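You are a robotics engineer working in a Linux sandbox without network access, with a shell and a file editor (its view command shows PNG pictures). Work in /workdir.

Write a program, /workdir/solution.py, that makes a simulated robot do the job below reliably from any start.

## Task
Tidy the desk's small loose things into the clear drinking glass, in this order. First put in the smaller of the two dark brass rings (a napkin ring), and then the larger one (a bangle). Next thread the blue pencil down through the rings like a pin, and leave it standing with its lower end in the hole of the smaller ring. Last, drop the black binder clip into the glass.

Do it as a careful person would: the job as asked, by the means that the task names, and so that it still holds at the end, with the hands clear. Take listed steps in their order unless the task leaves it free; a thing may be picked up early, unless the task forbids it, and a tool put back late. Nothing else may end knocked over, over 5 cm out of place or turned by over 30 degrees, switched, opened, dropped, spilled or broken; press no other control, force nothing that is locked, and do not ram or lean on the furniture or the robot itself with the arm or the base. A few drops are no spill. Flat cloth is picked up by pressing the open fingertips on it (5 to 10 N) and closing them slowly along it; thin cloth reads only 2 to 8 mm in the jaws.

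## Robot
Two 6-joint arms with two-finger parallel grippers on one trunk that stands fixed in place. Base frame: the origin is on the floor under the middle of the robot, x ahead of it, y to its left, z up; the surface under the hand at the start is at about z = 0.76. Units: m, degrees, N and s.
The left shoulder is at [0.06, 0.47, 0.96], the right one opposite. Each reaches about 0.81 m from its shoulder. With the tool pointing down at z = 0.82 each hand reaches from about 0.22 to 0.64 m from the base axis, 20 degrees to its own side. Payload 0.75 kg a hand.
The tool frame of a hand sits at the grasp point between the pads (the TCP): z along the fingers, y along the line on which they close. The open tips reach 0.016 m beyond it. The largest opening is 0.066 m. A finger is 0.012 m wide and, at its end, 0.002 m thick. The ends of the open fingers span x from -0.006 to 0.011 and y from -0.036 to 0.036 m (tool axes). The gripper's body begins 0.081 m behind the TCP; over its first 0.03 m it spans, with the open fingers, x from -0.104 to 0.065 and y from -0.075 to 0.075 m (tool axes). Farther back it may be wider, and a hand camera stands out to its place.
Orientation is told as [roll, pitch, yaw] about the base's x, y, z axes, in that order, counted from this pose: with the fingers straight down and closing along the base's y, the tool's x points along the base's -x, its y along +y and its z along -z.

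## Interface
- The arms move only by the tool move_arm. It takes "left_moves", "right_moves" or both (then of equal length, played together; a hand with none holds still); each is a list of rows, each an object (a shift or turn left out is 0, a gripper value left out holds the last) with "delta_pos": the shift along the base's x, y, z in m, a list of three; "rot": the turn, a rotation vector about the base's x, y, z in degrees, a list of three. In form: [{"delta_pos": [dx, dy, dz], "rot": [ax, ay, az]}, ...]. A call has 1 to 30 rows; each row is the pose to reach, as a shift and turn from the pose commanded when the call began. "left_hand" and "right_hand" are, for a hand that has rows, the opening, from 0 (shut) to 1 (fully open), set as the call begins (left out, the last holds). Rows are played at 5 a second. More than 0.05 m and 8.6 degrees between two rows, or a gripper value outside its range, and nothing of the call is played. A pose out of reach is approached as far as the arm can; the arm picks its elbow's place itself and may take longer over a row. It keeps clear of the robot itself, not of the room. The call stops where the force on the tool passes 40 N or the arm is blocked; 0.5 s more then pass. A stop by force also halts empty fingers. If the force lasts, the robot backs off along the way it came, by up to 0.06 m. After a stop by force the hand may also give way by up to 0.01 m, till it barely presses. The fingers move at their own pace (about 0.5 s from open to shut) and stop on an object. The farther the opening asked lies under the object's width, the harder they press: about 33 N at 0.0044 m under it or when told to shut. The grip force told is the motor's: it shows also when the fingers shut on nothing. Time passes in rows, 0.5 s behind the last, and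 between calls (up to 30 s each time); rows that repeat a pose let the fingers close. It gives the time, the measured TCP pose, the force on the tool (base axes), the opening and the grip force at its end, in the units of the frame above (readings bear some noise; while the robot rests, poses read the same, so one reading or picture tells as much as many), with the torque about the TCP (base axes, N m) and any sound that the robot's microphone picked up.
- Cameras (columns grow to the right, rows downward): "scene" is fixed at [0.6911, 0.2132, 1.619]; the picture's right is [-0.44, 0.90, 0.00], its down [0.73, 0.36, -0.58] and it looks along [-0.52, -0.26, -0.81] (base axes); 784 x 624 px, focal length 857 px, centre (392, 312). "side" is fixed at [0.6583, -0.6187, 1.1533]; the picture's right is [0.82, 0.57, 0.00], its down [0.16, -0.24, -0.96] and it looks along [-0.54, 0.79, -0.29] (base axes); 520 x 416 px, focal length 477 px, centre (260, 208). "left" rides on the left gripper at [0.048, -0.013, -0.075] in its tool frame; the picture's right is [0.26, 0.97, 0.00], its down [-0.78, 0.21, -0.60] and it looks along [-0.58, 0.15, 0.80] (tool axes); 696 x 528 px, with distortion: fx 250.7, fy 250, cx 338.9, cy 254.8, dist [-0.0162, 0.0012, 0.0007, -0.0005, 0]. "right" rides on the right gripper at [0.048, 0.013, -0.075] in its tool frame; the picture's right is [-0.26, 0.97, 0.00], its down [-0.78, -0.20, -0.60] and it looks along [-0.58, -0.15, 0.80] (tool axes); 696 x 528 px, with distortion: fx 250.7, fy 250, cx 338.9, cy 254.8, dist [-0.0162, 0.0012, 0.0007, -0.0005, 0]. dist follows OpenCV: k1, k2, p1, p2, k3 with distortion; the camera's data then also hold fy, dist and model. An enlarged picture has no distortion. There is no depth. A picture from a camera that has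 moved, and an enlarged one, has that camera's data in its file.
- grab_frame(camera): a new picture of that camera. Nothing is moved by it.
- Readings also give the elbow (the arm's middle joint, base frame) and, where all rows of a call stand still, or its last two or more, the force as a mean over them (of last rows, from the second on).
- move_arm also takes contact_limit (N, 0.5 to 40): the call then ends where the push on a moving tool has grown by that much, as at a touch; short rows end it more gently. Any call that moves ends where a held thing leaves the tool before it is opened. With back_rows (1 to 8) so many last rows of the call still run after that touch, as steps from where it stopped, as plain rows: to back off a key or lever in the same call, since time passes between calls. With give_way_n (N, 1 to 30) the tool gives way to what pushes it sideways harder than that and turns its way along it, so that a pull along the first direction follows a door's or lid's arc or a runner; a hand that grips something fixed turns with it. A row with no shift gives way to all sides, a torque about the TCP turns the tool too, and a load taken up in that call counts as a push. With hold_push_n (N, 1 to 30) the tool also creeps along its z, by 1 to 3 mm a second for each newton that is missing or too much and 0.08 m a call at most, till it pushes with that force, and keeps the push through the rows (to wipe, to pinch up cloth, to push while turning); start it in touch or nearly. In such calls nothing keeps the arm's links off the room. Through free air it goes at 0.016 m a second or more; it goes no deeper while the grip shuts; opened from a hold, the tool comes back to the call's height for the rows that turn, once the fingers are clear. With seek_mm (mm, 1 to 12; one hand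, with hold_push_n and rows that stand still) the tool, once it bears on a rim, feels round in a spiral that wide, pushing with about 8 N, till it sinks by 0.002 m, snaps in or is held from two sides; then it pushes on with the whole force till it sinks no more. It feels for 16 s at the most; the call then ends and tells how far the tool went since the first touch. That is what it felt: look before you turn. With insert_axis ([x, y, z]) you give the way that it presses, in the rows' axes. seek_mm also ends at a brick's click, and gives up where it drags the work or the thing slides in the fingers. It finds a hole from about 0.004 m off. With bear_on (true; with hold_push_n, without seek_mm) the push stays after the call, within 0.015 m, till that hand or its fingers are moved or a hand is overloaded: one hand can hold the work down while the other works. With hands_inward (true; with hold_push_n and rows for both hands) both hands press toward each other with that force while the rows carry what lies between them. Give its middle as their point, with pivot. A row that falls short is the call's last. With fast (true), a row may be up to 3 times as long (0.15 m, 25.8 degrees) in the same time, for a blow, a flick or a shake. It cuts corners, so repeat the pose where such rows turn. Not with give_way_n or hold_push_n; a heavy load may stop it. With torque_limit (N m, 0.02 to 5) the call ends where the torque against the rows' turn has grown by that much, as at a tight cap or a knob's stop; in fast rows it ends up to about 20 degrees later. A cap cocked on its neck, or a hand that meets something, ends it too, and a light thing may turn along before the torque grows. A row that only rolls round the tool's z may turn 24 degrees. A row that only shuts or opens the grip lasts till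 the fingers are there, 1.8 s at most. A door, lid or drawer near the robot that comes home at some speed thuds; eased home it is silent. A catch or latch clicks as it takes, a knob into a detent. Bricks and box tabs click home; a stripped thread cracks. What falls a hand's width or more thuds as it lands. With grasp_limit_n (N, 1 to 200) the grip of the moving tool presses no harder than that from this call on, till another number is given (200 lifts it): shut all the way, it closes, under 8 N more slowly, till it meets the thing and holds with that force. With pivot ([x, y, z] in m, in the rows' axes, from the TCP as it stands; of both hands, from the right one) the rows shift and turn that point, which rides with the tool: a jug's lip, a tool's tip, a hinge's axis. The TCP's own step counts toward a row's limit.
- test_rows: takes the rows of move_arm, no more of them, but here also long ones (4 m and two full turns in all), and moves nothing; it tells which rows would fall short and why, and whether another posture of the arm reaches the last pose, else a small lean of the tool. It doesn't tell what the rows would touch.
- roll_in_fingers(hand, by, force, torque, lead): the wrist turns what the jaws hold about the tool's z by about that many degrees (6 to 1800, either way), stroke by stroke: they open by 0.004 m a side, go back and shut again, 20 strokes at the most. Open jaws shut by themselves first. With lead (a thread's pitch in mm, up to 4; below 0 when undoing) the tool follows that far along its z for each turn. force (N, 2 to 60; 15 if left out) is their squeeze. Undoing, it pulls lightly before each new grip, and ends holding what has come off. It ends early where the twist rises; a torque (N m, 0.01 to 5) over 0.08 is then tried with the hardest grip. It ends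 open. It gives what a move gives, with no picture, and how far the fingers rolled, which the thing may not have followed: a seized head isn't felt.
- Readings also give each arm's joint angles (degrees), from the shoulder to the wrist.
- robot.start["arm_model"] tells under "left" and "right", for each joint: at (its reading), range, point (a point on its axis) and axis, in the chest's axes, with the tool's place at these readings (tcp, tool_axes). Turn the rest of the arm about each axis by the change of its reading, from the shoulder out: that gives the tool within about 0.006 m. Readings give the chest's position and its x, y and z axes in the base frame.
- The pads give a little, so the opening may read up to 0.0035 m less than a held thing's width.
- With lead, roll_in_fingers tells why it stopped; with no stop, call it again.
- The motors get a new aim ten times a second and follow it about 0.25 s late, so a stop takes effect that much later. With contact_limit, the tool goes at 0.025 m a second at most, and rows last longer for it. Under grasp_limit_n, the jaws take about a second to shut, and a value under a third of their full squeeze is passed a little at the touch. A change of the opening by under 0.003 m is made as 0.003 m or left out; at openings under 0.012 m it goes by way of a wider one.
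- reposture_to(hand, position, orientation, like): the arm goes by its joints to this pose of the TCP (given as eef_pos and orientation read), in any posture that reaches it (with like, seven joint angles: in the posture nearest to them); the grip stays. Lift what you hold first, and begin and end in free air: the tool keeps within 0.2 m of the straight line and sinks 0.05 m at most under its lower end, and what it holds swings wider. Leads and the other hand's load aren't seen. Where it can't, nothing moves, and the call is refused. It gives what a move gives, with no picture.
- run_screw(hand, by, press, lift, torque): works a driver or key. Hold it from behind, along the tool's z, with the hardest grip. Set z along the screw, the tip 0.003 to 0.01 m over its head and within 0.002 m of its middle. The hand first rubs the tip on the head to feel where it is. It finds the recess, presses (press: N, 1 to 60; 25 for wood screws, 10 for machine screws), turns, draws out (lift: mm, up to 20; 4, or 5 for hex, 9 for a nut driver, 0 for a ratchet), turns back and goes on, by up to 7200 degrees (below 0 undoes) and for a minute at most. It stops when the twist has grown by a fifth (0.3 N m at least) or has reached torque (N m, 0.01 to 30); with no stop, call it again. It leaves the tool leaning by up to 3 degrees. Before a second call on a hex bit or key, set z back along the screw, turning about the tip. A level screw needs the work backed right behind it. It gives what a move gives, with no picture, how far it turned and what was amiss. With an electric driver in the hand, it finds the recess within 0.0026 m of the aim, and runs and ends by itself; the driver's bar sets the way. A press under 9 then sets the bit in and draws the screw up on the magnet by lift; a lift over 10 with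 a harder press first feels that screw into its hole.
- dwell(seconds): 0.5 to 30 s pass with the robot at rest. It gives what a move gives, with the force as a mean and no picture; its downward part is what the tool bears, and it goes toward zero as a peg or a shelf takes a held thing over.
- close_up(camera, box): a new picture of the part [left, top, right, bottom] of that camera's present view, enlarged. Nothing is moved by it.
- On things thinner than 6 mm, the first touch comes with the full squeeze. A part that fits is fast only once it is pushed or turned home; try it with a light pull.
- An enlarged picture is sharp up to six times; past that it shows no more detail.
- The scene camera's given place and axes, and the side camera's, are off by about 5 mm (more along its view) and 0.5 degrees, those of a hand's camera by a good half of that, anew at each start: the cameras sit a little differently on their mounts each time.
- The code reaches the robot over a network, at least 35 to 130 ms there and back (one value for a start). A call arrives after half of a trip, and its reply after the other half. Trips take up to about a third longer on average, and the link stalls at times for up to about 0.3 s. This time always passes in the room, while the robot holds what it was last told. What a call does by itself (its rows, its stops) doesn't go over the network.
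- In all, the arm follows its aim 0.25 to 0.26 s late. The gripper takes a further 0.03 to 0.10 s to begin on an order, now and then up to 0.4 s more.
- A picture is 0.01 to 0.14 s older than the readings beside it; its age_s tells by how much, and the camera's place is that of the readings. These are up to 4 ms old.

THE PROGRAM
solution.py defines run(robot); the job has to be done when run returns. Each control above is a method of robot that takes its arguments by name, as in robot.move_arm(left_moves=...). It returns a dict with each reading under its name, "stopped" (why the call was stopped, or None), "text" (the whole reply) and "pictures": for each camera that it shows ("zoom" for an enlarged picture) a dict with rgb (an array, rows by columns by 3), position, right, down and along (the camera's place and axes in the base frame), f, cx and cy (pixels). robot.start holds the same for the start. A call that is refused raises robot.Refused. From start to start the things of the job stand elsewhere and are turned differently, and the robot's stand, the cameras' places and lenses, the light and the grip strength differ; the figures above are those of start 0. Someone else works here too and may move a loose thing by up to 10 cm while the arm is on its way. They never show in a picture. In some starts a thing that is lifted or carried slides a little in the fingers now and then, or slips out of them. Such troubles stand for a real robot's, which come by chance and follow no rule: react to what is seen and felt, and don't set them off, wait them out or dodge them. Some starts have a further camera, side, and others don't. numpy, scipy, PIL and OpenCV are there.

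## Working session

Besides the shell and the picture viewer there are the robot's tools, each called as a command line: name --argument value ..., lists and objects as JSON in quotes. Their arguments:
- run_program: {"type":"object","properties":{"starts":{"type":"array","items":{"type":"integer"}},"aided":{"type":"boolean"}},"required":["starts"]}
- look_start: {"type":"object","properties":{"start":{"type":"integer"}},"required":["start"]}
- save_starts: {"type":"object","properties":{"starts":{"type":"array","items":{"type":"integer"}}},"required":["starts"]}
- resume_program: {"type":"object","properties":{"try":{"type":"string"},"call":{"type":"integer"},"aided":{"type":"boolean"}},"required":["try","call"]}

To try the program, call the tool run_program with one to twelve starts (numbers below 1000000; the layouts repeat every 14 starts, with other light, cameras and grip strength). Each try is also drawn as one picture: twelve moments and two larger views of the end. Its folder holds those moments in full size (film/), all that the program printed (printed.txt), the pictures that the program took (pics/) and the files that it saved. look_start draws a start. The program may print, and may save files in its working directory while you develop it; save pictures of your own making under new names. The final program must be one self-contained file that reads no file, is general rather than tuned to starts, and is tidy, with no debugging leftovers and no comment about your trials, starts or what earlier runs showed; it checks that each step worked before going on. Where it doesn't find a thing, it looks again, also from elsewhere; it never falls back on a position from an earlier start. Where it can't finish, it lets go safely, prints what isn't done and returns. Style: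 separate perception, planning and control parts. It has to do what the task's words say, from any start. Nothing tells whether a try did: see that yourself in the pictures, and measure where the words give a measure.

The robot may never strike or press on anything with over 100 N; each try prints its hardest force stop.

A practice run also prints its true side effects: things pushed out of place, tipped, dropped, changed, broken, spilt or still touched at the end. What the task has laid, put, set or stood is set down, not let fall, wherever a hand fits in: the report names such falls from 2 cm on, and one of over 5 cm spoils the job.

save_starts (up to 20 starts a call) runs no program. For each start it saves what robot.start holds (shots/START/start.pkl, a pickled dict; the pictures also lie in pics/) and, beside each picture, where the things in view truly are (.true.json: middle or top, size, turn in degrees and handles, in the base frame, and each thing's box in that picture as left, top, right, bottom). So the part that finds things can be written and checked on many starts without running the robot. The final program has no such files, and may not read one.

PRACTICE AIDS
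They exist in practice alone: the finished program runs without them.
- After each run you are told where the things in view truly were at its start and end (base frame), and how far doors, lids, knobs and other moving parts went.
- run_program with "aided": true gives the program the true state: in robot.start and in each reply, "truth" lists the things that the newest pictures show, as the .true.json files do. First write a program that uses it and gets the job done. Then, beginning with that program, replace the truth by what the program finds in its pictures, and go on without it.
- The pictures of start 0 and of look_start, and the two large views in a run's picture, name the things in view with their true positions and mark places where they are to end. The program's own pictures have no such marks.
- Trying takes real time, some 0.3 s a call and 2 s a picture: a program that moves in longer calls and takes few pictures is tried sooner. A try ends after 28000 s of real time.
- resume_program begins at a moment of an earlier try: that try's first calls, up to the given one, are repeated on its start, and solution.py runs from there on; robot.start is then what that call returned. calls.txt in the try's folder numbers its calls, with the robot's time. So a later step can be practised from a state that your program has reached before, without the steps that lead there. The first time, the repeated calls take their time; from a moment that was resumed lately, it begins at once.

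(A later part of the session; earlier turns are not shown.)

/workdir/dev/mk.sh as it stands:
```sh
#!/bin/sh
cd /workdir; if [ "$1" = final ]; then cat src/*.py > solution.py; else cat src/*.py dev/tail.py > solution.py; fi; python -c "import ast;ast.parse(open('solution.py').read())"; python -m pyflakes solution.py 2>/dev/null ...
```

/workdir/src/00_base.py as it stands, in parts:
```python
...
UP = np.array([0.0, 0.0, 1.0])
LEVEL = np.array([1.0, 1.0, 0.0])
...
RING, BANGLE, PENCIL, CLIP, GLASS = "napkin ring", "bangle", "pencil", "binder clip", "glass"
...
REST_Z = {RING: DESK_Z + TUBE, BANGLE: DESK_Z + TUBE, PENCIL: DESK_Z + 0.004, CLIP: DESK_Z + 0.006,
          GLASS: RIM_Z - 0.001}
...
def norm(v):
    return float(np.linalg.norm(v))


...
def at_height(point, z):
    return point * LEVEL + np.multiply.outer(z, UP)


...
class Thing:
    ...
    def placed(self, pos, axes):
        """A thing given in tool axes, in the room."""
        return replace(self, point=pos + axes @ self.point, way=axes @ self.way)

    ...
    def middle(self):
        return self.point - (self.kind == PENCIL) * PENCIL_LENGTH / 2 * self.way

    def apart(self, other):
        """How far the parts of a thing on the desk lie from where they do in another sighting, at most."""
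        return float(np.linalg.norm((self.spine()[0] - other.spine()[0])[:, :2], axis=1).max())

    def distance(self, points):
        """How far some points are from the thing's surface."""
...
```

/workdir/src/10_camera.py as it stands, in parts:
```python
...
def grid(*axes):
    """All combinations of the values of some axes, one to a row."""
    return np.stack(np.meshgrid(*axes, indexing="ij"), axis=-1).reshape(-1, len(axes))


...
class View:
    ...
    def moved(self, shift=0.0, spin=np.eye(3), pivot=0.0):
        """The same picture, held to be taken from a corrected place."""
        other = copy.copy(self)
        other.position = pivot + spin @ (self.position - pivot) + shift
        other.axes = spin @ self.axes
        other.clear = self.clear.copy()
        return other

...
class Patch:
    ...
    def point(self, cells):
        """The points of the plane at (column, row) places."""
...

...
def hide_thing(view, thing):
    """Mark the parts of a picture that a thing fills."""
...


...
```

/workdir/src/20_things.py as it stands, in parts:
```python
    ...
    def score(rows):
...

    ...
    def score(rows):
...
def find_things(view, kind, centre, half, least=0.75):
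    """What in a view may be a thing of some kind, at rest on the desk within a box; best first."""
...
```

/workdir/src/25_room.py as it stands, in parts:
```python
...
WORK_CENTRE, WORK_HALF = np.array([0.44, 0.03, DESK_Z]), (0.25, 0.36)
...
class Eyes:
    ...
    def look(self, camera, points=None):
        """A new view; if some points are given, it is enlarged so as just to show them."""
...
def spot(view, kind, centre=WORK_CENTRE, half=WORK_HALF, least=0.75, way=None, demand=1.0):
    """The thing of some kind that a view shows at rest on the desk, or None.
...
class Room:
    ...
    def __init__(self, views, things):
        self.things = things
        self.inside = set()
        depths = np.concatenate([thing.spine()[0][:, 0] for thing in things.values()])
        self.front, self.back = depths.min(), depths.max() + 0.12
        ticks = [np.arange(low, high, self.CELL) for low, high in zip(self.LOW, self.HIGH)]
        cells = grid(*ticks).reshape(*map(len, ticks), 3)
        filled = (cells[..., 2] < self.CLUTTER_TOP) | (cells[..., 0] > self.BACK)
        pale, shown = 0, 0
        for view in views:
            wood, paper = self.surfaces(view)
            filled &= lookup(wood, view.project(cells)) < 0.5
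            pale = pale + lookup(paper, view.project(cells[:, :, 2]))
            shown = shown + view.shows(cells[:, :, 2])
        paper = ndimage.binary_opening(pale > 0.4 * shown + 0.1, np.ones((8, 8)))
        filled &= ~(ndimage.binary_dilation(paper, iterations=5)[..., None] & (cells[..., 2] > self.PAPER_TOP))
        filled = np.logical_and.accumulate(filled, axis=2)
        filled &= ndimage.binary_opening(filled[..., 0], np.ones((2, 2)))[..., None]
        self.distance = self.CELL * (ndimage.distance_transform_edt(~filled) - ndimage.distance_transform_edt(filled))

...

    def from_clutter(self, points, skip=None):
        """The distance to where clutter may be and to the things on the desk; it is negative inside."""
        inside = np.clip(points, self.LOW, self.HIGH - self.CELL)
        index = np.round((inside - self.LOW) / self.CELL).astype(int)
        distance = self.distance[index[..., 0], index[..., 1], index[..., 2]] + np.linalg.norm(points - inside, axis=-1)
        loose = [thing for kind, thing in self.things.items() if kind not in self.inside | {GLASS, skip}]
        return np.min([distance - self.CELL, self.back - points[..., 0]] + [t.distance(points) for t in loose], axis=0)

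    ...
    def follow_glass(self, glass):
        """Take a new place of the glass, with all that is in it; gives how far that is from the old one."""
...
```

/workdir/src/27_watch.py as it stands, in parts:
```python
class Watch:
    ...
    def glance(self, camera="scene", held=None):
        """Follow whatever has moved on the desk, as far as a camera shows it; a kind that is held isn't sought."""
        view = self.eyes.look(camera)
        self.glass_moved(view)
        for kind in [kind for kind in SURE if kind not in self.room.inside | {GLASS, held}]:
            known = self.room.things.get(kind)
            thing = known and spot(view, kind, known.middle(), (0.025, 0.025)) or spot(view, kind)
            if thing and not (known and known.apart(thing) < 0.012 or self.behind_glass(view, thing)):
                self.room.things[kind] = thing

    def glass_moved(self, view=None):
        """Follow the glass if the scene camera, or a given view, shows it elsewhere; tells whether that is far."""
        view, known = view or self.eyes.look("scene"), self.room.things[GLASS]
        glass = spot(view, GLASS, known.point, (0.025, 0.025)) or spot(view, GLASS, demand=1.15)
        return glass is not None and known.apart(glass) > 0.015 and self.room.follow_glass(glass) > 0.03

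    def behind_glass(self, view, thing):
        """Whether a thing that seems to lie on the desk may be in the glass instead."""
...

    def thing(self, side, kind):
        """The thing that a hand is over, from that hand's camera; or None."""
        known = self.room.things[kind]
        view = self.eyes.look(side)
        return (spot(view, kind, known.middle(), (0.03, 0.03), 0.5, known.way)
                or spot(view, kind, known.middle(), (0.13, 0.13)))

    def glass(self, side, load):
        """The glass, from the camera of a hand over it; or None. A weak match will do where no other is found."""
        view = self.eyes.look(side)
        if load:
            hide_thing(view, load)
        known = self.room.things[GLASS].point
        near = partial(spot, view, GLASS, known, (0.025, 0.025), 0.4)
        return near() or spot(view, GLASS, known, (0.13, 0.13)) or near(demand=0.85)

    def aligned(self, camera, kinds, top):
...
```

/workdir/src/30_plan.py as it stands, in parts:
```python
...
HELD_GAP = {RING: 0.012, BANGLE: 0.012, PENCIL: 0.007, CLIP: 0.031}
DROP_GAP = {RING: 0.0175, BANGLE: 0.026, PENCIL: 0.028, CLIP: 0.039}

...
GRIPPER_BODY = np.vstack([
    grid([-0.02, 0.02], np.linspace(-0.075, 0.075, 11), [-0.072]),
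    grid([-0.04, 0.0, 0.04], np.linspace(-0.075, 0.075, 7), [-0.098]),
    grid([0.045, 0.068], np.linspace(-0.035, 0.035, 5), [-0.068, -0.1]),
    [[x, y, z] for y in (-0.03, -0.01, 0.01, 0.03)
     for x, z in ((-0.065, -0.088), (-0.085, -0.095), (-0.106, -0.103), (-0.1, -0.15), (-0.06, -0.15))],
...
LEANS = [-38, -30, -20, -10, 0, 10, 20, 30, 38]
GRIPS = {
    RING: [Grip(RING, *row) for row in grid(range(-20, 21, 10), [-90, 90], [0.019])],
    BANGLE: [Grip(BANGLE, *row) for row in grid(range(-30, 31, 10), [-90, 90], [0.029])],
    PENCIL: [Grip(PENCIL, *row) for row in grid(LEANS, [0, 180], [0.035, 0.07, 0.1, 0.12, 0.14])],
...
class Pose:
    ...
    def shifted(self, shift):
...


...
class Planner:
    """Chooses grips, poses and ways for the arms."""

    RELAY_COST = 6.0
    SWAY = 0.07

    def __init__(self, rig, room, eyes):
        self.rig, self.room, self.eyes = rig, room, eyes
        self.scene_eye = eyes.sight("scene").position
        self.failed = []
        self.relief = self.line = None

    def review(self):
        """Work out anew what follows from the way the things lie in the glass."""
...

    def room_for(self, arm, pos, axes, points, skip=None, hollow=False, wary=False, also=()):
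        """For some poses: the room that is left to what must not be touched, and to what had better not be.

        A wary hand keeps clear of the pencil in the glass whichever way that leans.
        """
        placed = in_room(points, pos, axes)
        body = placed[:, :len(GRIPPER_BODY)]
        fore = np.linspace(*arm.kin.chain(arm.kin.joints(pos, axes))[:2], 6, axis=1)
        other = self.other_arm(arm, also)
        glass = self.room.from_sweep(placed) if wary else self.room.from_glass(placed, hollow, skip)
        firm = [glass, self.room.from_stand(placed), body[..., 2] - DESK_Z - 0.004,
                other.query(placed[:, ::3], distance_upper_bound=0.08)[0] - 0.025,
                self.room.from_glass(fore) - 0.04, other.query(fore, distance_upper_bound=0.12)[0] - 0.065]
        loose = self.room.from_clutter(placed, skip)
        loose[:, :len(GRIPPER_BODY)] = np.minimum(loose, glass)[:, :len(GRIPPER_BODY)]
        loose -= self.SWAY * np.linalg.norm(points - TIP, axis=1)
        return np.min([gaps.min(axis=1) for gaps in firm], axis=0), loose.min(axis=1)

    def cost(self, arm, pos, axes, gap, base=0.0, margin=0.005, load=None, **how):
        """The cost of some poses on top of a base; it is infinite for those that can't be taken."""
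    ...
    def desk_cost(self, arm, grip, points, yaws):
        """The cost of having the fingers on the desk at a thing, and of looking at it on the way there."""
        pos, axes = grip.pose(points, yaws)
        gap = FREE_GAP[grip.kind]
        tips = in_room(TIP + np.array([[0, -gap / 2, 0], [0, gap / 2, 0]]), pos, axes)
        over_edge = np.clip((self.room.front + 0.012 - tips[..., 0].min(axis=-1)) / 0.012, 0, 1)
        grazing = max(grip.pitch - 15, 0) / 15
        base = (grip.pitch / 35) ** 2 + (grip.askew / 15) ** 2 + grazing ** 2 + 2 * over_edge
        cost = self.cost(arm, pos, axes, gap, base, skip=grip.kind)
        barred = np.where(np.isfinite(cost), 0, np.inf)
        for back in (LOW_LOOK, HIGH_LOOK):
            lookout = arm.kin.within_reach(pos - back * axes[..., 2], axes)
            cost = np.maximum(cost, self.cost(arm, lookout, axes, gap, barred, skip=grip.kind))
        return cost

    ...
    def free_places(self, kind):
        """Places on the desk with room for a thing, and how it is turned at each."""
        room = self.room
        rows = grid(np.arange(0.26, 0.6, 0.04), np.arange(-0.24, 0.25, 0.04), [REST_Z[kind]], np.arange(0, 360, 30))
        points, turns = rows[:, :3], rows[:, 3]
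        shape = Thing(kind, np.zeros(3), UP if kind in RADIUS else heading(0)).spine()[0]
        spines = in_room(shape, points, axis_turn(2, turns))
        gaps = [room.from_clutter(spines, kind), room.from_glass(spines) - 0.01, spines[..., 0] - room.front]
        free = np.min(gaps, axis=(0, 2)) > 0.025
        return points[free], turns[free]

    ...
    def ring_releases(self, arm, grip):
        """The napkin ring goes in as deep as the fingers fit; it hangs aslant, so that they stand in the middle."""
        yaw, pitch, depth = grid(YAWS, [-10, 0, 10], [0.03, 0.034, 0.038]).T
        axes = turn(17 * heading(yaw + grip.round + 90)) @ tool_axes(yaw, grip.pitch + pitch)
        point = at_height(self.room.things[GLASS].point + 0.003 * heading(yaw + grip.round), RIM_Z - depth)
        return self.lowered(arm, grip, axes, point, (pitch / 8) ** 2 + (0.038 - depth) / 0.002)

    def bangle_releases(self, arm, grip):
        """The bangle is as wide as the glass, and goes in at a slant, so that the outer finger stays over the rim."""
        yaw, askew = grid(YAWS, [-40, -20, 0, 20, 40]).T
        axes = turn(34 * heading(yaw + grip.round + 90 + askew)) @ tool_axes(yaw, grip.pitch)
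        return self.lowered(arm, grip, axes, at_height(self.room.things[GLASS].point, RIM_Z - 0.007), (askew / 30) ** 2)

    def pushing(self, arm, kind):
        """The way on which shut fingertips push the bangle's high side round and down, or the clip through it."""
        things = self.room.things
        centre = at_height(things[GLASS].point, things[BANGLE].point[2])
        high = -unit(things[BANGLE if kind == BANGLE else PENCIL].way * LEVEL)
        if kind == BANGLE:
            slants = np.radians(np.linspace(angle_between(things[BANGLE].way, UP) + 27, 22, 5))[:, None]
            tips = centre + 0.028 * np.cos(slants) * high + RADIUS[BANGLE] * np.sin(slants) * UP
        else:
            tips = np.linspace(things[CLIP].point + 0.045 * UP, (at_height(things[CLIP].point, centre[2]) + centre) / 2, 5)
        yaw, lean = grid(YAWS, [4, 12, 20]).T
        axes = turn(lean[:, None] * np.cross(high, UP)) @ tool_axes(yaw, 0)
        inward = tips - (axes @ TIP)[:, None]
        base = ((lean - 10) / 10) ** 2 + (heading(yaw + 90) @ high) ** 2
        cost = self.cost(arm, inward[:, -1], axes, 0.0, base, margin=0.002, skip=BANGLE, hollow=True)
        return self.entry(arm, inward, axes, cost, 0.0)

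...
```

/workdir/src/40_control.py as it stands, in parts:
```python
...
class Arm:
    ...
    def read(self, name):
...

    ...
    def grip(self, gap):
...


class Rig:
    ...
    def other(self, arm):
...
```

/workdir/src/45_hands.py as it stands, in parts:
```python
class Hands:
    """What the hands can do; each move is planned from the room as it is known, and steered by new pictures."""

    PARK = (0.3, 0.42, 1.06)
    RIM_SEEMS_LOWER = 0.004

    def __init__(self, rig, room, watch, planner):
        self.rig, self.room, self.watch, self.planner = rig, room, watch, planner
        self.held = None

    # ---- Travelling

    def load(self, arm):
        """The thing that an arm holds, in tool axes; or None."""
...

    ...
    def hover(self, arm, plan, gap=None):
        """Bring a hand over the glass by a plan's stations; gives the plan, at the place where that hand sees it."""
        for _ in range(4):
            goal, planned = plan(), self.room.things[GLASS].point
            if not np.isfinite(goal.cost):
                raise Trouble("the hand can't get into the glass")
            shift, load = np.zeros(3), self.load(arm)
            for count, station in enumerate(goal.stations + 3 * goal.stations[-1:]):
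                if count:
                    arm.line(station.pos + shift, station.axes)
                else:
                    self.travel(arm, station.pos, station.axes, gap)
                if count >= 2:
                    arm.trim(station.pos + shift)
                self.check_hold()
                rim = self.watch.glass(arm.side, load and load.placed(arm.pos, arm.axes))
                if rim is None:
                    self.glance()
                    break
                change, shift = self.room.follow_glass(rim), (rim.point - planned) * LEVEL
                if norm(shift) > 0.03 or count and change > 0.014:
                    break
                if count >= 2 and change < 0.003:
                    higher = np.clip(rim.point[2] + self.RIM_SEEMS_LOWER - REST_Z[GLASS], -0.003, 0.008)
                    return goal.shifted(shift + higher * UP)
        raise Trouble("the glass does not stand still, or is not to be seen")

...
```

```bash
cd /workdir && cp -r src bak/src_run025 && sed -n 1,171p src/10_camera.py; grep -n 'climb(' src/*.py
```

```text
# ======================================================================================
# Perception: pictures
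# ======================================================================================


def lookup(image, xy, outside=0.0):
    """The image's values at any array of (column, row) places."""
    flat = np.asarray(xy, np.float32).reshape(-1, 2)
    rows = np.resize(flat, (len(flat) // 4096 + 1, 4096, 2))
    values = cv2.remap(image, rows, None, cv2.INTER_LINEAR, borderValue=(outside,) * 4)
    return values.reshape(-1, *image.shape[2:])[:len(flat)].reshape(xy.shape[:-1] + image.shape[2:])


def blur(image, sigma):
    return cv2.GaussianBlur(image, (0, 0), sigma)


def grid(*axes):
    """All combinations of the values of some axes, one to a row."""
    return np.stack(np.meshgrid(*axes, indexing="ij"), axis=-1).reshape(-1, len(axes))


def climb(score, start, steps, reaches=(3, 2, 2)):
    """Maximise a score of rows of parameters, on grids that get finer; gives the best row and its score."""
    best, steps = np.asarray(start, float), np.asarray(steps, float)
    for reach in reaches:
        rows = best + steps * grid(*[np.arange(-n, n + 1) for n in np.broadcast_to(reach, best.shape)])
        scores = score(rows)
        best, steps = rows[np.argmax(scores)], steps / 2.5
    return best, float(scores.max())


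def white_balance(rgb):
    """Gains that make the picture's least red parts, which are the robot and paper, grey."""
    pixels = rgb[::4, ::4].reshape(-1, 3).astype(float)
    logs = np.log(pixels[(pixels.min(axis=1) > 20) & (pixels.max(axis=1) < 250)])
    order = np.argsort(logs[:, 0] - logs[:, 2])
    grey = np.median((logs - logs.mean(axis=1, keepdims=True))[order[len(order) // 20:len(order) // 3]], axis=0)
    return np.exp(-grey).astype(np.float32)


class View:
    """A picture, the camera that took it, and which of its pixels show the room."""

    def __init__(self, picture, gains):
        self.rgb = picture["rgb"] * gains
        self.position = np.array(picture["position"], float)
        self.axes = np.column_stack([picture["right"], picture["down"], picture["along"]])
        self.focal = np.array([picture["f"], picture.get("fy", picture["f"])])
        self.middle = np.array([picture["cx"], picture["cy"]])
        self.lens = picture.get("dist", np.zeros(4))[:4]
        self.clear = np.ones(self.rgb.shape[:2], np.float32)

    def moved(self, shift=0.0, spin=np.eye(3), pivot=0.0):
        """The same picture, held to be taken from a corrected place."""
        other = copy.copy(self)
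        other.position = pivot + spin @ (self.position - pivot) + shift
        other.axes = spin @ self.axes
        other.clear = self.clear.copy()
        return other

    def project(self, points):
        local = (points - self.position) @ self.axes
        depth = np.maximum(local[..., 2], 0.3 * np.linalg.norm(local, axis=-1))
        x, y = local[..., 0] / depth, local[..., 1] / depth
        k1, k2, p1, p2 = self.lens
        r2 = x * x + y * y
        swell = 1 + k1 * r2 + k2 * r2 * r2
        return self.middle + self.focal * np.stack([x * swell + 2 * p1 * x * y + p2 * (r2 + 2 * x * x),
                                                    y * swell + 2 * p2 * x * y + p1 * (r2 + 2 * y * y)], axis=-1)

    def shows(self, points):
        return lookup(self.clear, self.project(points)) > 0.99

    def hide(self, points):
        """Mark what lies behind the convex hull of some points as not seen."""
        cv2.fillConvexPoly(self.clear, cv2.convexHull(self.project(points).astype(np.int32)), 0)

    def grain(self, point):
        """The size of a pixel at a point."""
        return norm(point - self.position) / self.focal[0]


class Patch:
    """A view laid out on a plane at a fixed scale, with the colour measures that tell the things from wood."""

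    def __init__(self, view, centre, half, step, axes=np.eye(3)):
        self.view, self.centre, self.step, self.axes = view, np.asarray(centre, float), step, axes
        self.middle = np.round(np.broadcast_to(half, 2) / step).astype(int)
        cells = np.stack(np.meshgrid(*[np.arange(2 * n + 1) for n in self.middle]), axis=-1)
        pixels = view.project(self.point(cells))
        self.seen = (lookup(view.clear, pixels) > 0.99).astype(np.float32)
        red, green, blue = np.moveaxis(np.log(lookup(view.rgb, pixels) + 4), -1, 0)
        self.light = (red + green + blue) / 3
        self.redness = red - blue
        self.brass = (green - blue) - 0.55 * (red - green)

    def point(self, cells):
        """The points of the plane at (column, row) places."""
        return self.centre + (self.step * (np.asarray(cells) - self.middle)) @ self.axes[:, :2].T

    def cell(self, points):
        """The (column, row) places at which the camera sees any points."""
        eye = (self.view.position - self.centre) @ self.axes
        rays = (points - self.view.position) @ self.axes
        return (eye[:2] - rays[..., :2] * eye[2] / rays[..., 2:]) / self.step + self.middle

    def at(self, image, points):
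        return lookup(image, self.cell(points))

    def blur(self, image, sigma):
        return blur(image * self.seen, sigma / self.step) / (blur(self.seen, sigma / self.step) + 1e-4)

    def peaks(self, image, apart, count):
        """The points at which an image is highest, best first."""
        size = int(apart / self.step) | 1
        rows, columns = np.nonzero((image >= cv2.dilate(image, np.ones((size, size)))) & (image > 0.02))
        best = np.argsort(-image[rows, columns])[:count]
        return self.point(np.column_stack([columns[best], rows[best]]))


def hide_fingers(view, pos, axes, gap):
    """Mark the parts of a hand's picture that its own gripper fills."""
    for side in (-1, 1):
        for back in ([-0.0015, 0.03], [0.03, 0.047], [0.047, 0.085]):
            edges = [finger_edge(np.array(back), gap + wider, x, side, outer) + [0.001 * x, 0, 0]
                     for x in (-1, 0, 1) for outer, wider in ((True, 0.002), (False, -0.003))]
            view.hide(pos + np.vstack(edges) @ axes.T)
    view.hide(pos + grid([-0.06], np.linspace(-0.15, 0.15, 7), [-0.047, -0.09]) @ axes.T)


def hide_thing(view, thing):
    """Mark the parts of a picture that a thing fills."""
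    centres, radius = thing.spine()
    for centre in centres:
        view.hide(centre + (radius + 0.003) * circle(1.0, 10) @ view.axes.T)


def finger_outline(gap):
    """Points on the fingertips' outline as a hand's camera sees it, and points just beyond each of them."""
    points, beyond = [], []
    for side in (-1, 1):
        near = finger_edge(np.array([0.0, 0.025]), gap, 1, side)
        far = finger_edge(np.array([0.0, 0.03]), gap, -1, side, outer=False)
        for first, last in (near, far, (finger_edge(0.0, gap, 1, side, outer=False), far[0])):
            run = np.linspace(first, last, 12)[1:-1]
            points.append(run)
            beyond.append(run + 0.01 * (last - first))
    return np.vstack(points), np.vstack(beyond)


def fit_mount(shots):
    """Where a hand's camera sits beside its given place, in tool axes, from the fingertips in its pictures."""
    edges = 0
    for shot in shots:
        logs = np.log(blur(shot.view.rgb, 1.0) + 4)
        dx, dy = cv2.Sobel(logs, -1, 1, 0), cv2.Sobel(logs, -1, 0, 1)
        tensor = np.stack([(dx * dx).sum(-1), 2 * (dx * dy).sum(-1), (dy * dy).sum(-1)], axis=-1)
        edges = edges + tensor / (tensor[..., :1] + tensor[..., 2:] + 0.02) ** 0.8
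    view, axes = shots[-1].view, shots[-1].axes
    points, beyond = (shots[-1].pos + p @ axes.T for p in finger_outline(shots[-1].gap))
    along = unit(view.project(beyond) - view.project(points))
    across = np.stack([along[:, 1] ** 2, -along[:, 0] * along[:, 1], along[:, 0] ** 2], axis=-1)

    def score(shifts):
        pixels = view.project(points - (shifts @ axes.T)[:, None])
        return (lookup(edges, pixels) * across).sum(-1).mean(-1)

    return climb(score, np.zeros(3), [0.001, 0.001, 0.001], (11, 2, 2))[0]
src/10_camera.py:25:def climb(score, start, steps, reaches=(3, 2, 2)):
src/10_camera.py:171:    return climb(score, np.zeros(3), [0.001, 0.001, 0.001], (11, 2, 2))[0]
src/20_things.py:82:    best, value = climb(score, np.zeros(3), [0.0012, 0.0012, deep], ((3, 3, 4), 2, 2))
src/20_things.py:177:    best, value = climb(score, rough[np.argmax(score(rough))], [0.0008, 0.0008, 3.0], (2, 2))
src/20_things.py:268:    best, value = climb(score, rough[np.argmax(score(rough))], [0.002, 0.002, 0.002, 5, 5], (2, 2))
src/20_things.py:286:    best, value = climb(score, rough[np.argmax(score(rough))], [0.0015, 0.0015, deep, 2, 2], (2, 2, 1))
src/20_things.py:347:    best, value = climb(score, rough[np.argmax(score(rough))], [0.002, 0.002, 0.003, 0.002, 0.002], (2, 2))
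```

```bash
cd /workdir && python - <<'EOF'
import re
def sub(f, a, b, n=1):
    s = open(f).read(); assert s.count(a) >= 1, (f, a); assert n == 0 or s.count(a) == n, (f, a, s.count(a)); open(f, 'w').write(s.replace(a, b))
f = 'src/10_camera.py'
sub(f, '''def climb(score, start, steps, reaches=(3, 2, 2)):
    """Maximise a score of rows of parameters, on grids that get finer; gives the best row and its score."""
    best, steps = np.asarray(start, float), np.asarray(steps, float)
    for reach in reaches:
        rows = best + steps * grid(*[np.arange(-n, n + 1) for n in np.broadcast_to(reach, best.shape)])
        scores = score(rows)
        best, steps = rows[np.argmax(scores)], steps / 2.5
    return best, float(scores.max())
''', '''def best_row(score, rows):
    """The row of parameters that scores highest, and its score."""
    scores = np.concatenate([score(batch) for batch in np.array_split(rows, len(rows) // 4000 + 1)])
    return rows[np.argmax(scores)], float(scores.max())


def climb(score, starts, steps, reaches):
    """Maximise a score from the best of some rows of parameters, on grids that get finer."""
    best, value = best_row(score, starts)
    for level, reach in enumerate(reaches):
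        offsets = grid(*[np.arange(-n, n + 1) for n in np.broadcast_to(reach, best.shape)])
        best, value = best_row(score, best + offsets * steps / 2.5 ** level)
    return best, value
''')
sub(f, 'climb(score, np.zeros(3), [0.001', 'climb(score, np.zeros((1, 3)), [0.001')
f = 'src/20_things.py'
sub(f, 'climb(score, np.zeros(3), [0.0012', 'climb(score, np.zeros((1, 3)), [0.0012')
sub(f, 'rough[np.argmax(score(rough))]', 'rough', 4)
f = 'src/25_room.py'
sub(f, '''        self.inside = set()
        depths''', '''        self.inside = set()
        self.lookalikes = [other for view in views for other in find_things(view, CLIP, WORK_CENTRE, WORK_HALF)
                           if CLIP in things and other.score > 0.37
                           and min(thing.distance(other.point) for thing in things.values()) > 0.03]
        depths''')
sub(f, '''    def from_clutter(self, points, skip=None):''', '''    def mistakes(self, thing):
        """Whether a sighting is likely of some other small black thing, which was there beside the clip."""
        near = any(norm(thing.point - other.point) < 0.035 for other in self.lookalikes)
        return thing.kind == CLIP and thing.score < 0.56 and near

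    def from_clutter(self, points, skip=None):''')
f = 'src/27_watch.py'
sub(f, '''            if thing and not (known and known.apart(thing) < 0.012 or self.behind_glass(view, thing)):
                self.room.things[kind] = thing
''', '''            if not thing or known and known.apart(thing) < 0.012:
                continue
            if not (self.behind_glass(view, thing) or self.room.mistakes(thing)):
                self.room.things[kind] = thing
''')
sub(f, 'known.apart(glass) > 0.015 and', 'known.apart(glass) > 0.006 and')
sub(f, '''        return (spot(view, kind, known.middle(), (0.03, 0.03), 0.5, known.way)
                or spot(view, kind, known.middle(), (0.13, 0.13)))
''', '''        thing = spot(view, kind, known.middle(), (0.03, 0.03), 0.5, known.way)
        if thing is None:
            thing = spot(view, kind, known.middle(), (0.13, 0.13))
            return None if thing is None or self.room.mistakes(thing) else thing
        return thing
''')
sub(f, '''    def glass(self, side, load):
        """The glass, from the camera of a hand over it; or None. A weak match will do where no other is found."""
        view = self.eyes.look(side)
        if load:
            hide_thing(view, load)
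        known = self.room.things[GLASS].point
        near = partial(spot, view, GLASS, known, (0.025, 0.025), 0.4)
        return near() or spot(view, GLASS, known, (0.13, 0.13)) or near(demand=0.85)
''', '''    def glass(self, side, load, higher):
        """The glass, from the camera of a hand over it, to which it may seem higher than it is; or None.

        A weak match will do where no other is found.
        """
        view = self.eyes.look(side)
        if load:
            hide_thing(view, load)
        search = partial(spot, view.moved(-higher * UP), GLASS, self.room.things[GLASS].point)
        glass = search((0.025, 0.025), 0.4) or search((0.13, 0.13)) or search((0.025, 0.025), 0.4, demand=0.85)
        return glass and replace(glass, point=glass.point + higher * UP)
''')
f = 'src/45_hands.py'
sub(f, 'RIM_SEEMS_LOWER = 0.004', 'RIM_SEEMS_LOWER = 0.002')
sub(f, '''                rim = self.watch.glass(arm.side, load and load.placed(arm.pos, arm.axes))
''', '''                rim = self.watch.glass(arm.side, load and load.placed(arm.pos, arm.axes), shift[2])
''')
sub(f, '''                change, shift = self.room.follow_glass(rim), (rim.point - planned) * LEVEL
                if norm(shift) > 0.03 or count and change > 0.014:
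                    break
                if count >= 2 and change < 0.003:
                    higher = np.clip(rim.point[2] + self.RIM_SEEMS_LOWER - REST_Z[GLASS], -0.003, 0.008)
                    return goal.shifted(shift + higher * UP)
''', '''                higher = np.clip(rim.point[2] + self.RIM_SEEMS_LOWER - planned[2], -0.006 if count else 0, 0.022)
                change, shift = self.room.follow_glass(rim), at_height(rim.point - planned, higher)
                if norm(shift[:2]) > 0.03 or count and change > 0.014:
                    break
                if count >= 2 and change < 0.003:
                    return goal.shifted(shift)
''')
f = 'src/30_plan.py'
sub(f, 'DROP_GAP = {RING: 0.0175, BANGLE: 0.026,', 'DROP_GAP = {RING: 0.0175, BANGLE: 0.036,')
sub(f, '''grid(range(-20, 21, 10), [-90, 90], [0.019])''', '''grid(LEANS, [-90, 90], [0.019])''')
sub(f, '''grid(range(-30, 31, 10), [-90, 90], [0.029])''', '''grid(LEANS, [-90, 90], [0.029])''')
sub(f, '[0.03, 0.034, 0.038]).T', '[0.028, 0.032, 0.036]).T')
sub(f, '(0.038 - depth) / 0.002', '(0.036 - depth) / 0.002')
sub(f, 'RIM_Z - 0.007), (askew', 'RIM_Z - 0.01), (askew')
sub(f, 'RADIUS[BANGLE] * np.sin(slants) * UP', '0.027 * np.sin(slants) * UP')
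sub(f, 'hollow=False, wary=False, also=()):\n        """For some poses: the room', 'hollow=False, wary=False, berth=0.0, also=()):\n        """For some poses: the room')
sub(f, '''A wary hand keeps clear of the pencil in the glass whichever way that leans.
''', '''A wary hand keeps clear of the pencil in the glass whichever way that leans. The berth is what
        the gripper's body leaves to the glass on top of that.
''')
sub(f, 'np.minimum(loose, glass)[:, :len(GRIPPER_BODY)]', 'np.minimum(loose, glass - berth)[:, :len(GRIPPER_BODY)]')
sub(f, 'cost = self.cost(arm, pos, axes, gap, base, skip=grip.kind)', 'cost = self.cost(arm, pos, axes, gap, base, skip=grip.kind, berth=self.BERTH)')
sub(f, 'gap, barred, skip=grip.kind))', 'gap, barred, skip=grip.kind, berth=self.BERTH))')
sub(f, '    SWAY = 0.07\n', '    SWAY, BERTH = 0.07, 0.011\n')
sub(f, '''spines[..., 0] - room.front]
''', '''spines[..., 0] - room.front,
                *[other.distance(spines) for other in room.lookalikes]]
''')
EOF
grep -n "align\b" src/20_things.py | head; sed -i 's/, j.room.inside, .cpu., round(time.process_time() - t0))/, j.room.inside, "cpu", round(time.process_time() - t0), "MB", __import__("resource").getrusage(0).ru_maxrss \/\/ 1024, "lookalikes", len(j.room.lookalikes))/' dev/tail.py; grep -n "MB" dev/tail.py | cut -c1-80; wc -l dev/mock.py; grep -n "glass\b" dev/mock.py | head -20
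```

```text
273:def align(view, glass, rings, reach):
100:    if j and j.room: _say('END', _f(list(j.room.things.values())), j.room.in
91 dev/mock.py
19:            if s.true.from_clutter(sp,kind).min()>0.015 and (kind==GLASS or s.true.from_glass(sp).min()>0.02) and sp[:,0].min()>s.true.front-0.005 and sp[:,0].max()<0.6 and abs(sp[:,1]).max()<0.3:
20:                if kind==GLASS: s.true.follow_glass(n)
58:            d=T.from_glass(pts[:len(GRIPPER_BODY)],True).min()
68:            if k==GLASS: s.room.follow_glass(t)
71:    def glass(s,side,load): return W.true.things[GLASS]
72:    def glass_moved(s,view=None): return s.room.follow_glass(W.true.things[GLASS])>0.03
74:    def in_glass(s,views,kind):
91:    _p(seed,'OK' if len(W.true.inside)==4 else 'FAIL',W.calls,'clut',W.worst[0],W.worst[1][0] if W.worst[0]<0.012 else '','glass',W.worstg[0],W.worstg[1][0] if W.worstg[0]<0.01 else '',' '.join(W.notes),flush=True)
```

```bash
cd /workdir && sed -i 's/def glass(s,side,load):/def glass(s,side,load,higher):/' dev/mock.py && cat dev/mock.py | cut -c1-260
```

```text
import sys; ARGS=sys.argv[1:]; __name__='x'
exec(open('/workdir/dev/tp.py').read())
exec(compile(open('/workdir/src/50_job.py').read(),'job','exec'))
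import traceback
class Refused(Exception): pass
class World:
    Refused=Refused
    def __init__(s,seed):
        s.rng=np.random.default_rng(seed); s.rig,s.room,s.P=fake(seed%14); s.rig.robot=s
        s.true=copy.copy(s.room); s.true.things=dict(s.room.things); s.true.inside=set(); s.true.back=1.0
        s.cmd={}; s.held=None; s.notes=[]; s.calls=0; s.worst=(1,''); s.worstg=(1,'')
        for side,a in s.rig.arms.items(): a.forget_command(); s.cmd[side]=a.q
        s.move=s.rng.choice([RING,BANGLE,PENCIL,CLIP,GLASS]); s.slip=s.rng.choice([0,0.004,0.01])
    def shove(s,kind):
        t=s.true.things[kind]
        for _ in range(200):
            n=replace(t,point=t.point+s.rng.uniform(0.05,0.1)*heading(s.rng.uniform(0,360)))
            sp=n.spine()[0]; sp=at_height(sp,0.77) if kind==GLASS else sp
            if s.true.from_clutter(sp,kind).min()>0.015 and (kind==GLASS or s.true.from_glass(sp).min()>0.02) and sp[:,0].min()>s.true.front-0.005 and sp[:,0].max()<0.6 and abs(sp[:,1]).max()<0.3:
                if kind==GLASS: s.true.follow_glass(n)
                else: s.true.things[kind]=n
                s.notes.append(f'moved {kind[:4]} {n.middle()[:2].round(2)}'); return
    def drop(s,arm):
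        t=s.held[1].placed(arm.pos,arm.axes); s.held=None; k=t.kind; G=s.true.things[GLASS].point
        if norm((t.point-G)[:2])<0.03:
            s.true.inside.add(k); w=heading(s.rng.uniform(0,360) if k!=PENCIL else azimuth_of(-t.way)+s.rng.normal(0,30))
            if k==BANGLE: t=replace(t,way=turn(s.rng.uniform(20,50)*w)@UP)
            s.true.things[k]={RING:Thing(k,at_height(G,0.778)),BANGLE:Thing(k,at_height(G,0.836),t.way*np.sign(t.way[2])),CLIP:Thing(k,at_height(G+0.008*w,s.rng.choice([0.8,0.85]))),
                PENCIL:Thing(k,at_height(G-0.01*w,0.772),unit(at_height(G-0.01*w,0.772)-at_height(G+0.02*w,0.836)))}[k]
        else:
            w=UP if k in RADIUS else unit(t.way*LEVEL); s.true.things[k]=Thing(k,at_height(t.middle(),REST_Z[k])+(k==PENCIL)*0.086*w,w)
    def move_arm(s,**k):
        s.calls+=1; side='left' if 'left_moves' in k else 'right'; a=s.rig.arms[side]; r=s.rig.reading; r['stopped']=None; r[side+'_wrist_force']=[0,0,5]
        g=k.get(side+'_hand')
        if g is not None:
            g*=FULL_GAP
            if s.held and s.held[0] is a:
                if g>a.gap+0.001: s.drop(a)
                else: g=a.gap
            elif g<0.001:
                for kind,t in list(s.true.things.items()):
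                    if kind!=GLASS and a.gap>0.01 and t.distance(a.pos+a.axes@(TIP-0.004*UP))<0.002 and (kind not in s.true.inside or kind==PENCIL):
                        s.held=(a,s.true.things.pop(kind).held(a.pos,a.axes)); s.true.inside.discard(kind); g=HELD_GAP[kind]; break
            r[side+'_finger_gap']=g
        p0,R0=a.kin.chain(s.cmd[side])[2:]; assert len(k[side+'_moves'])<=30
        for row in k[side+'_moves']:
            c=a.kin.joints(p0+row['delta_pos'],turn(row['rot'])@R0); s.cmd[side]=c
            q=np.clip(a.q,c-a.play(c),c+a.play(c)); p,R=a.kin.pose(q)
            if ((q<a.kin.limits[:,0])|(q>a.kin.limits[:,1])).any(): s.notes.append('LIMIT'); break
            pts=in_room(gripper_points(a.gap),p,R)
            if pts[:,2].min()<DESK_Z-0.0005:
                r[side+'_wrist_force']=[0,0,15]; lift=DESK_Z-pts[:,2].min(); q=a.kin.joints(p+lift*UP,R); pts=pts+lift*UP
                if lift>0.012: s.notes.append('RAMDESK')
            setq(a,q); where=[f.name for f in traceback.extract_stack()[:-1] if "45_" in f.filename][::-1][:2]; where=["<".join(where)]
            T=s.true; keep=T.things; T.things={GLASS:keep[GLASS],**{x:keep[x] for x in T.inside}}
            d=T.from_clutter(pts).min()+T.CELL/2; T.things=keep
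            if d<s.worst[0]: s.worst=(round(d,3),where)
            d=T.from_glass(pts[:len(GRIPPER_BODY)],True).min()
            if d<s.worstg[0]: s.worstg=(round(d,3),where)
            if s.move and s.move in T.things and s.move not in T.inside and norm(p-T.things[s.move].middle())<0.2 : s.shove(s.move); s.move=None
            if a.gap<0.002 and BANGLE in T.inside and p[2]<0.865 and norm((p-keep[GLASS].point)[:2])<0.04: keep[BANGLE]=replace(keep[BANGLE],way=unit(UP+0.55*unit(keep[BANGLE].way*LEVEL)))
            if s.held and s.held[0] is a and s.rng.random()<s.slip and p[0]>0.27:
                s.notes.append('slip '+s.held[1].kind[:4]); s.drop(a); r[side+'_finger_gap']=0.0; r['stopped']='slipped'; s.cmd[side]=a.q; break
        return r
class MockWatch(Watch):
    def glance(s,camera='scene',held=None):
        for k,t in W.true.things.items():
            if k==GLASS: s.room.follow_glass(t)
            elif k not in W.true.inside and (camera!='scene' or W.rng.random()<0.85): s.room.things[k]=t
    def thing(s,side,kind): return W.true.things.get(kind) if kind not in W.true.inside else None
    def glass(s,side,load,higher): return W.true.things[GLASS]
    def glass_moved(s,view=None): return s.room.follow_glass(W.true.things[GLASS])>0.03
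    def aligned(s,camera,kinds,top): return [camera] if norm(s.room.things[GLASS].point-W.true.things[GLASS].point)<0.02 and W.rng.random()<0.93 else []
    def in_glass(s,views,kind):
        if kind in W.true.inside: s.room.things[kind]=W.true.things[kind]; s.room.inside.add(kind)
def fit_upright_pencil(views,guess,doubt):
    return replace(W.held[1].placed(W.held[0].pos,W.held[0].axes) if W.held else W.true.things[PENCIL],score=2)
def init(j,robot):
    j.rig,j.room,j.planner=W.rig,W.room,W.P; j.eyes=W.P.eyes; j.watch=MockWatch(j.eyes,j.room); j.hands=Hands(j.rig,j.room,j.watch,j.planner)
Job.__init__=init
_p=print
def print(*a): W.notes.append('"'+' '.join(map(str,a))+'"')
_pick=Planner.pick
def pick(s,kind):
    p=_pick(s,kind); W.notes.append(f'{kind[:2]}{p.cost:.0f}'+'R'*bool(p.relay)); return p
Planner.pick=pick
for seed in map(int,ARGS):
    W=World(seed)
    try: run(W)
    except Exception: W.notes.append(traceback.format_exc()[-500:])
    _p(seed,'OK' if len(W.true.inside)==4 else 'FAIL',W.calls,'clut',W.worst[0],W.worst[1][0] if W.worst[0]<0.012 else '','glass',W.worstg[0],W.worstg[1][0] if W.worstg[0]<0.01 else '',' '.join(W.notes),flush=True)
```

```bash
cd /workdir && sh dev/mk.sh && (timeout 560 python dev/mock.py $(seq 0 2 27) > /tmp/m0.txt 2>&1 & timeout 560 python dev/mock.py $(seq 1 2 27) > /tmp/m1.txt 2>&1; wait); cat /tmp/m0.txt /tmp/m1.txt | sort -n | cut -c1-260
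```

```text
                                          ^^^^^^^^^^^^^^^
                                          ^^^^^^^^^^^^^^^
                                          ^^^^^^^^^^^^^^^
                                          ^^^^^^^^^^^^^^^
                                          ^^^^^^^^^^^^^^^
                                          ^^^^^^^^^^^^^^^
                                          ^^^^^^^^^^^^^^^
                                          ^^^^^^^^^^^^^^^
                                          ^^^^^^^^^^^^^^^
                                          ^^^^^^^^^^^^^^^
                                          ^^^^^^^^^^^^^^^
                                          ^^^^^^^^^^^^^^^
                                          ^^^^^^^^^^^^^^^
                                          ^^^^^^^^^^^^^^^
                                          ^^^^^^^^^^^^^^^
                                          ^^^^^^^^^^^^^^^
                                          ^^^^^^^^^^^^^^^
                             ~~~~~~~~~~^^^^^^^^^^^^^^^^^^^^^^^
                             ~~~~~~~~~~^^^^^^^^^^^^^^^^^^^^^^^
                             ~~~~~~~~~~^^^^^^^^^^^^^^^^^^^^^^^
                             ~~~~~~~~~~^^^^^^^^^^^^^^^^^^^^^^^
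                             ~~~~~~~~~~^^^^^^^^^^^^^^^^^^^^^^^
                             ~~~~~~~~~~^^^^^^^^^^^^^^^^^^^^^^^
                             ~~~~~~~~~~^^^^^^^^^^^^^^^^^^^^^^^
                             ~~~~~~~~~~^^^^^^^^^^^^^^^^^^^^^^^
                             ~~~~~~~~~~^^^^^^^^^^^^^^^^^^^^^^^
                             ~~~~~~~~~~^^^^^^^^^^^^^^^^^^^^^^^
                             ~~~~~~~~~~^^^^^^^^^^^^^^^^^^^^^^^
                             ~~~~~~~~~~^^^^^^^^^^^^^^^^^^^^^^^
                             ~~~~~~~~~~^^^^^^^^^^^^^^^^^^^^^^^
                             ~~~~~~~~~~^^^^^^^^^^^^^^^^^^^^^^^
                             ~~~~~~~~~~^^^^^^^^^^^^^^^^^^^^^^^
                             ~~~~~~~~~~^^^^^^^^^^^^^^^^^^^^^^^
                    ~~~~~~~~~~~~~~~~^^^^^^
                    ~~~~~~~~~~~~~~~~^^^^^^
                    ~~~~~~~~~~~~~~~~^^^^^^
                    ~~~~~~~~~~~~~~~~^^^^^^
                    ~~~~~~~~~~~~~~~~^^^^^^
                    ~~~~~~~~~~~~~~~~^^^^^^
                    ~~~~~~~~~~~~~~~~^^^^^^
                    ~~~~~~~~~~~~~~~~^^^^^^
                    ~~~~~~~~~~~~~~~~^^^^^^
                    ~~~~~~~~~~~~~~~~^^^^^^
                    ~~~~~~~~~~~~~~~~^^^^^^
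                    ~~~~~~~~~~~~~~~~^^^^^^
                    ~~~~~~~~~~~~~~~~^^^^^^
                    ~~~~~~~~~~~~~~~~^^^^^^
                    ~~~~~~~~~~~~~~~~^^^^^^
                    ~~~~~~~~~~~~~~~~^^^^^^
                    ~~~~~~~~~~~~~~~~^^^^^^^^^^^
    *[other.distance(spines) for other in room.lookalikes]]
    *[other.distance(spines) for other in room.lookalikes]]
    *[other.distance(spines) for other in room.lookalikes]]
    *[other.distance(spines) for other in room.lookalikes]]
    *[other.distance(spines) for other in room.lookalikes]]
    *[other.distance(spines) for other in room.lookalikes]]
    *[other.distance(spines) for other in room.lookalikes]]
    *[other.distance(spines) for other in room.lookalikes]]
    *[other.distance(spines) for other in room.lookalikes]]
    *[other.distance(spines) for other in room.lookalikes]]
    *[other.distance(spines) for other in room.lookalikes]]
    *[other.distance(spines) for other in room.lookalikes]]
    *[other.distance(spines) for other in room.lookalikes]]
    *[other.distance(spines) for other in room.lookalikes]]
    *[other.distance(spines) for other in room.lookalikes]]
    *[other.distance(spines) for other in room.lookalikes]]
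    *[other.distance(spines) for other in room.lookalikes]]
    place = self.planner.resting_place(self.held.arm, self.held.grip)
    points, turns = self.free_places(grip.kind)
    points, turns = self.free_places(kind)
    points, turns = self.free_places(kind)
    points, turns = self.free_places(kind)
    points, turns = self.free_places(kind)
    points, turns = self.free_places(kind)
    points, turns = self.free_places(kind)
    points, turns = self.free_places(kind)
    points, turns = self.free_places(kind)
    points, turns = self.free_places(kind)
    points, turns = self.free_places(kind)
    points, turns = self.free_places(kind)
    points, turns = self.free_places(kind)
    points, turns = self.free_places(kind)
    points, turns = self.free_places(kind)
    points, turns = self.free_places(kind)
    points, turns = self.free_places(kind)
  File "/workdir/src/30_plan.py", line 258, in free_places
  File "/workdir/src/30_plan.py", line 258, in free_places
  File "/workdir/src/30_plan.py", line 258, in free_places
  File "/workdir/src/30_plan.py", line 258, in free_places
  File "/workdir/src/30_plan.py", line 258, in free_places
  File "/workdir/src/30_plan.py", line 258, in free_places
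  File "/workdir/src/30_plan.py", line 258, in free_places
  File "/workdir/src/30_plan.py", line 258, in free_places
  File "/workdir/src/30_plan.py", line 258, in free_places
  File "/workdir/src/30_plan.py", line 258, in free_places
  File "/workdir/src/30_plan.py", line 258, in free_places
  File "/workdir/src/30_plan.py", line 258, in free_places
  File "/workdir/src/30_plan.py", line 258, in free_places
  File "/workdir/src/30_plan.py", line 258, in free_places
  File "/workdir/src/30_plan.py", line 258, in free_places
  File "/workdir/src/30_plan.py", line 258, in free_places
  File "/workdir/src/30_plan.py", line 258, in free_places
  File "/workdir/src/30_plan.py", line 264, in resting_place
  File "/workdir/src/30_plan.py", line 270, in relay
  File "/workdir/src/30_plan.py", line 270, in relay
  File "/workdir/src/30_plan.py", line 270, in relay
  File "/workdir/src/30_plan.py", line 270, in relay
  File "/workdir/src/30_plan.py", line 270, in relay
  File "/workdir/src/30_plan.py", line 270, in relay
  File "/workdir/src/30_plan.py", line 270, in relay
  File "/workdir/src/30_plan.py", line 270, in relay
  File "/workdir/src/30_plan.py", line 270, in relay
  File "/workdir/src/30_plan.py", line 270, in relay
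  File "/workdir/src/30_plan.py", line 270, in relay
  File "/workdir/src/30_plan.py", line 270, in relay
  File "/workdir/src/30_plan.py", line 270, in relay
  File "/workdir/src/30_plan.py", line 270, in relay
  File "/workdir/src/30_plan.py", line 270, in relay
  File "/workdir/src/30_plan.py", line 270, in relay
0 OK 196 clut 0.02  glass 0.025  na2 moved glas [ 0.38 -0.05] "the glass has moved" na2 ba0 pe6 bi5
AttributeError: 'Room' object has no attribute 'lookalikes'
AttributeError: 'Room' object has no attribute 'lookalikes'
AttributeError: 'Room' object has no attribute 'lookalikes'
AttributeError: 'Room' object has no attribute 'lookalikes'
AttributeError: 'Room' object has no attribute 'lookalikes'
AttributeError: 'Room' object has no attribute 'lookalikes'
AttributeError: 'Room' object has no attribute 'lookalikes'
AttributeError: 'Room' object has no attribute 'lookalikes'
AttributeError: 'Room' object has no attribute 'lookalikes'
AttributeError: 'Room' object has no attribute 'lookalikes'
AttributeError: 'Room' object has no attribute 'lookalikes'
AttributeError: 'Room' object has no attribute 'lookalikes'
AttributeError: 'Room' object has no attribute 'lookalikes'
AttributeError: 'Room' object has no attribute 'lookalikes'
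AttributeError: 'Room' object has no attribute 'lookalikes'
AttributeError: 'Room' object has no attribute 'lookalikes'
AttributeError: 'Room' object has no attribute 'lookalikes'
1 OK 114 clut 0.029  glass 0.029  na2 ba1 moved penc [0.4  0.19] pe1 bi6
2 OK 172 clut 0.016  glass 0.021  na2 moved glas [0.34 0.02] "the glass has moved" na8 ba0 pe4 bi8
3 FAIL 90 clut 0.06  glass 0.035  na7 moved glas [0.32 0.08] "the glass has moved" na3 ba0 pe3 return cheapest([direct, self.relay(kind, picks, releases)])
4 FAIL 76 clut 0.075  glass 0.026  na7 moved bind [ 0.49 -0.06] ba1 slip bang "the bangle has slipped" ba7 return cheapest([direct, self.relay(kind, picks, releases)])
5 FAIL 180 clut 0.074  glass 0.02  na5 moved bind [ 0.58 -0.05] slip napk "the napkin ring has slipped" na9 ba0 slip bang "the bangle has slipped" ba0 slip bang "the bangle has slipped" ba3 slip bang "the bangle has slipped" ba3 pe1 slip penc "the pencil has s
6 OK 115 clut 0.049  glass 0.031  na4 moved penc [0.24 0.18] ba0 pe5 bi5
7 FAIL 78 clut 0.065  glass 0.034  na3 moved glas [ 0.46 -0.03] "the glass has moved" na2 slip napk "the napkin ring has slipped" na4 ba0 return cheapest([direct, self.relay(kind, picks, releases)])
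8 OK 138 clut 0.044  glass 0.04  na2 moved bind [ 0.4  -0.06] ba2 pe3 bi5
9 OK 248 clut 0.041  glass 0.025  na2 slip napk "the napkin ring has slipped" na2 slip napk "the napkin ring has slipped" na7 moved penc [0.32 0.18] ba0 pe1 bi5
10 OK 124 clut 0.044  glass 0.034  na2 moved bind [ 0.43 -0.09] ba1 pe2 "the glass is not where it was; trying again" bi3
11 FAIL 57 clut 0.061  glass 0.023  na2 moved napk [ 0.33 -0.  ] "the napkin ring has moved" na7 ba0 return cheapest([direct, self.relay(kind, picks, releases)])
12 FAIL 101 clut 0.059  glass 0.041  na4 moved bind [0.39 0.  ] ba0 pe3 return cheapest([direct, self.relay(kind, picks, releases)])
13 FAIL 33 clut 0.043  glass 0.048  na2 moved glas [ 0.4 -0. ] "the glass has moved" na2 slip napk "the napkin ring has slipped" return cheapest([direct, self.relay(kind, picks, releases)])
14 FAIL 30 clut 0.119  glass 0.043  na2 moved napk [0.25 0.05] "the napkin ring has moved" na2 slip napk "the napkin ring has slipped" return cheapest([direct, self.relay(kind, picks, releases)])
15 OK 112 clut 0.014  glass 0.019  na2 moved glas [ 0.32 -0.02] "the glass has moved" na9 ba1 pe4 bi10 slip bind "the binder clip has slipped"
16 FAIL 71 clut 0.076  glass 0.04  na2 moved penc [0.45 0.11] ba0 return cheapest([direct, self.relay(kind, picks, releases)])
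17 FAIL 47 clut 0.082  glass 0.021  na7 slip napk "the napkin ring has slipped" na7 moved bind [0.49 0.07] slip napk "the napkin ring has slipped" return cheapest([direct, self.relay(kind, picks, releases)])
18 OK 121 clut 0.014  glass 0.031  na7 moved glas [0.28 0.04] "the glass has moved" na2 ba1 pe1 bi7
19 FAIL 92 clut 0.052  glass 0.028  na5 moved penc [0.47 0.12] ba0 pe2 return cheapest([direct, self.relay(kind, picks, releases)])
20 FAIL 17 clut 0.062  glass 0.127  na4 moved glas [0.38 0.14] "the hand can't get into the glass; trying again" "the hand can't get into the glass" rc/45_hands.py", line 134, in empty
21 FAIL 105 clut 0.045  glass 0.029  na3 moved bang [ 0.54 -0.08] slip napk "the napkin ring has slipped" na7 ba1 slip bang "the bangle has slipped" ba1 slip bang "the bangle has slipped" ba3 return cheapest([direct, self.relay(kind, picks, releases)])
22 FAIL 107 clut 0.047  glass 0.04  na2 moved bind [ 0.47 -0.09] ba2 pe2 return cheapest([direct, self.relay(kind, picks, releases)])
23 OK 121 clut 0.029  glass 0.026  na2 moved napk [0.41 0.08] "the napkin ring has moved" na2 ba0 pe3 bi2
24 OK 142 clut 0.035  glass 0.017  na2 moved bang [ 0.46 -0.12] ba1 pe2 bi4
25 FAIL 58 clut 0.061  glass 0.039  na2 moved penc [0.37 0.23] ba0 return cheapest([direct, self.relay(kind, picks, releases)])
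26 FAIL 91 clut 0.065  glass 0.04  na4 moved glas [0.28 0.04] "the glass has moved" na2 ba0 pe4 return cheapest([direct, self.relay(kind, picks, releases)])
27 FAIL 60 clut 0.038  glass 0.036  na2 moved napk [ 0.48 -0.15] "the napkin ring has moved" na2 slip napk "the napkin ring has slipped" na7 slip napk "the napkin ring has slipped" return cheapest([direct, self.relay(kind, picks, releases)])
```

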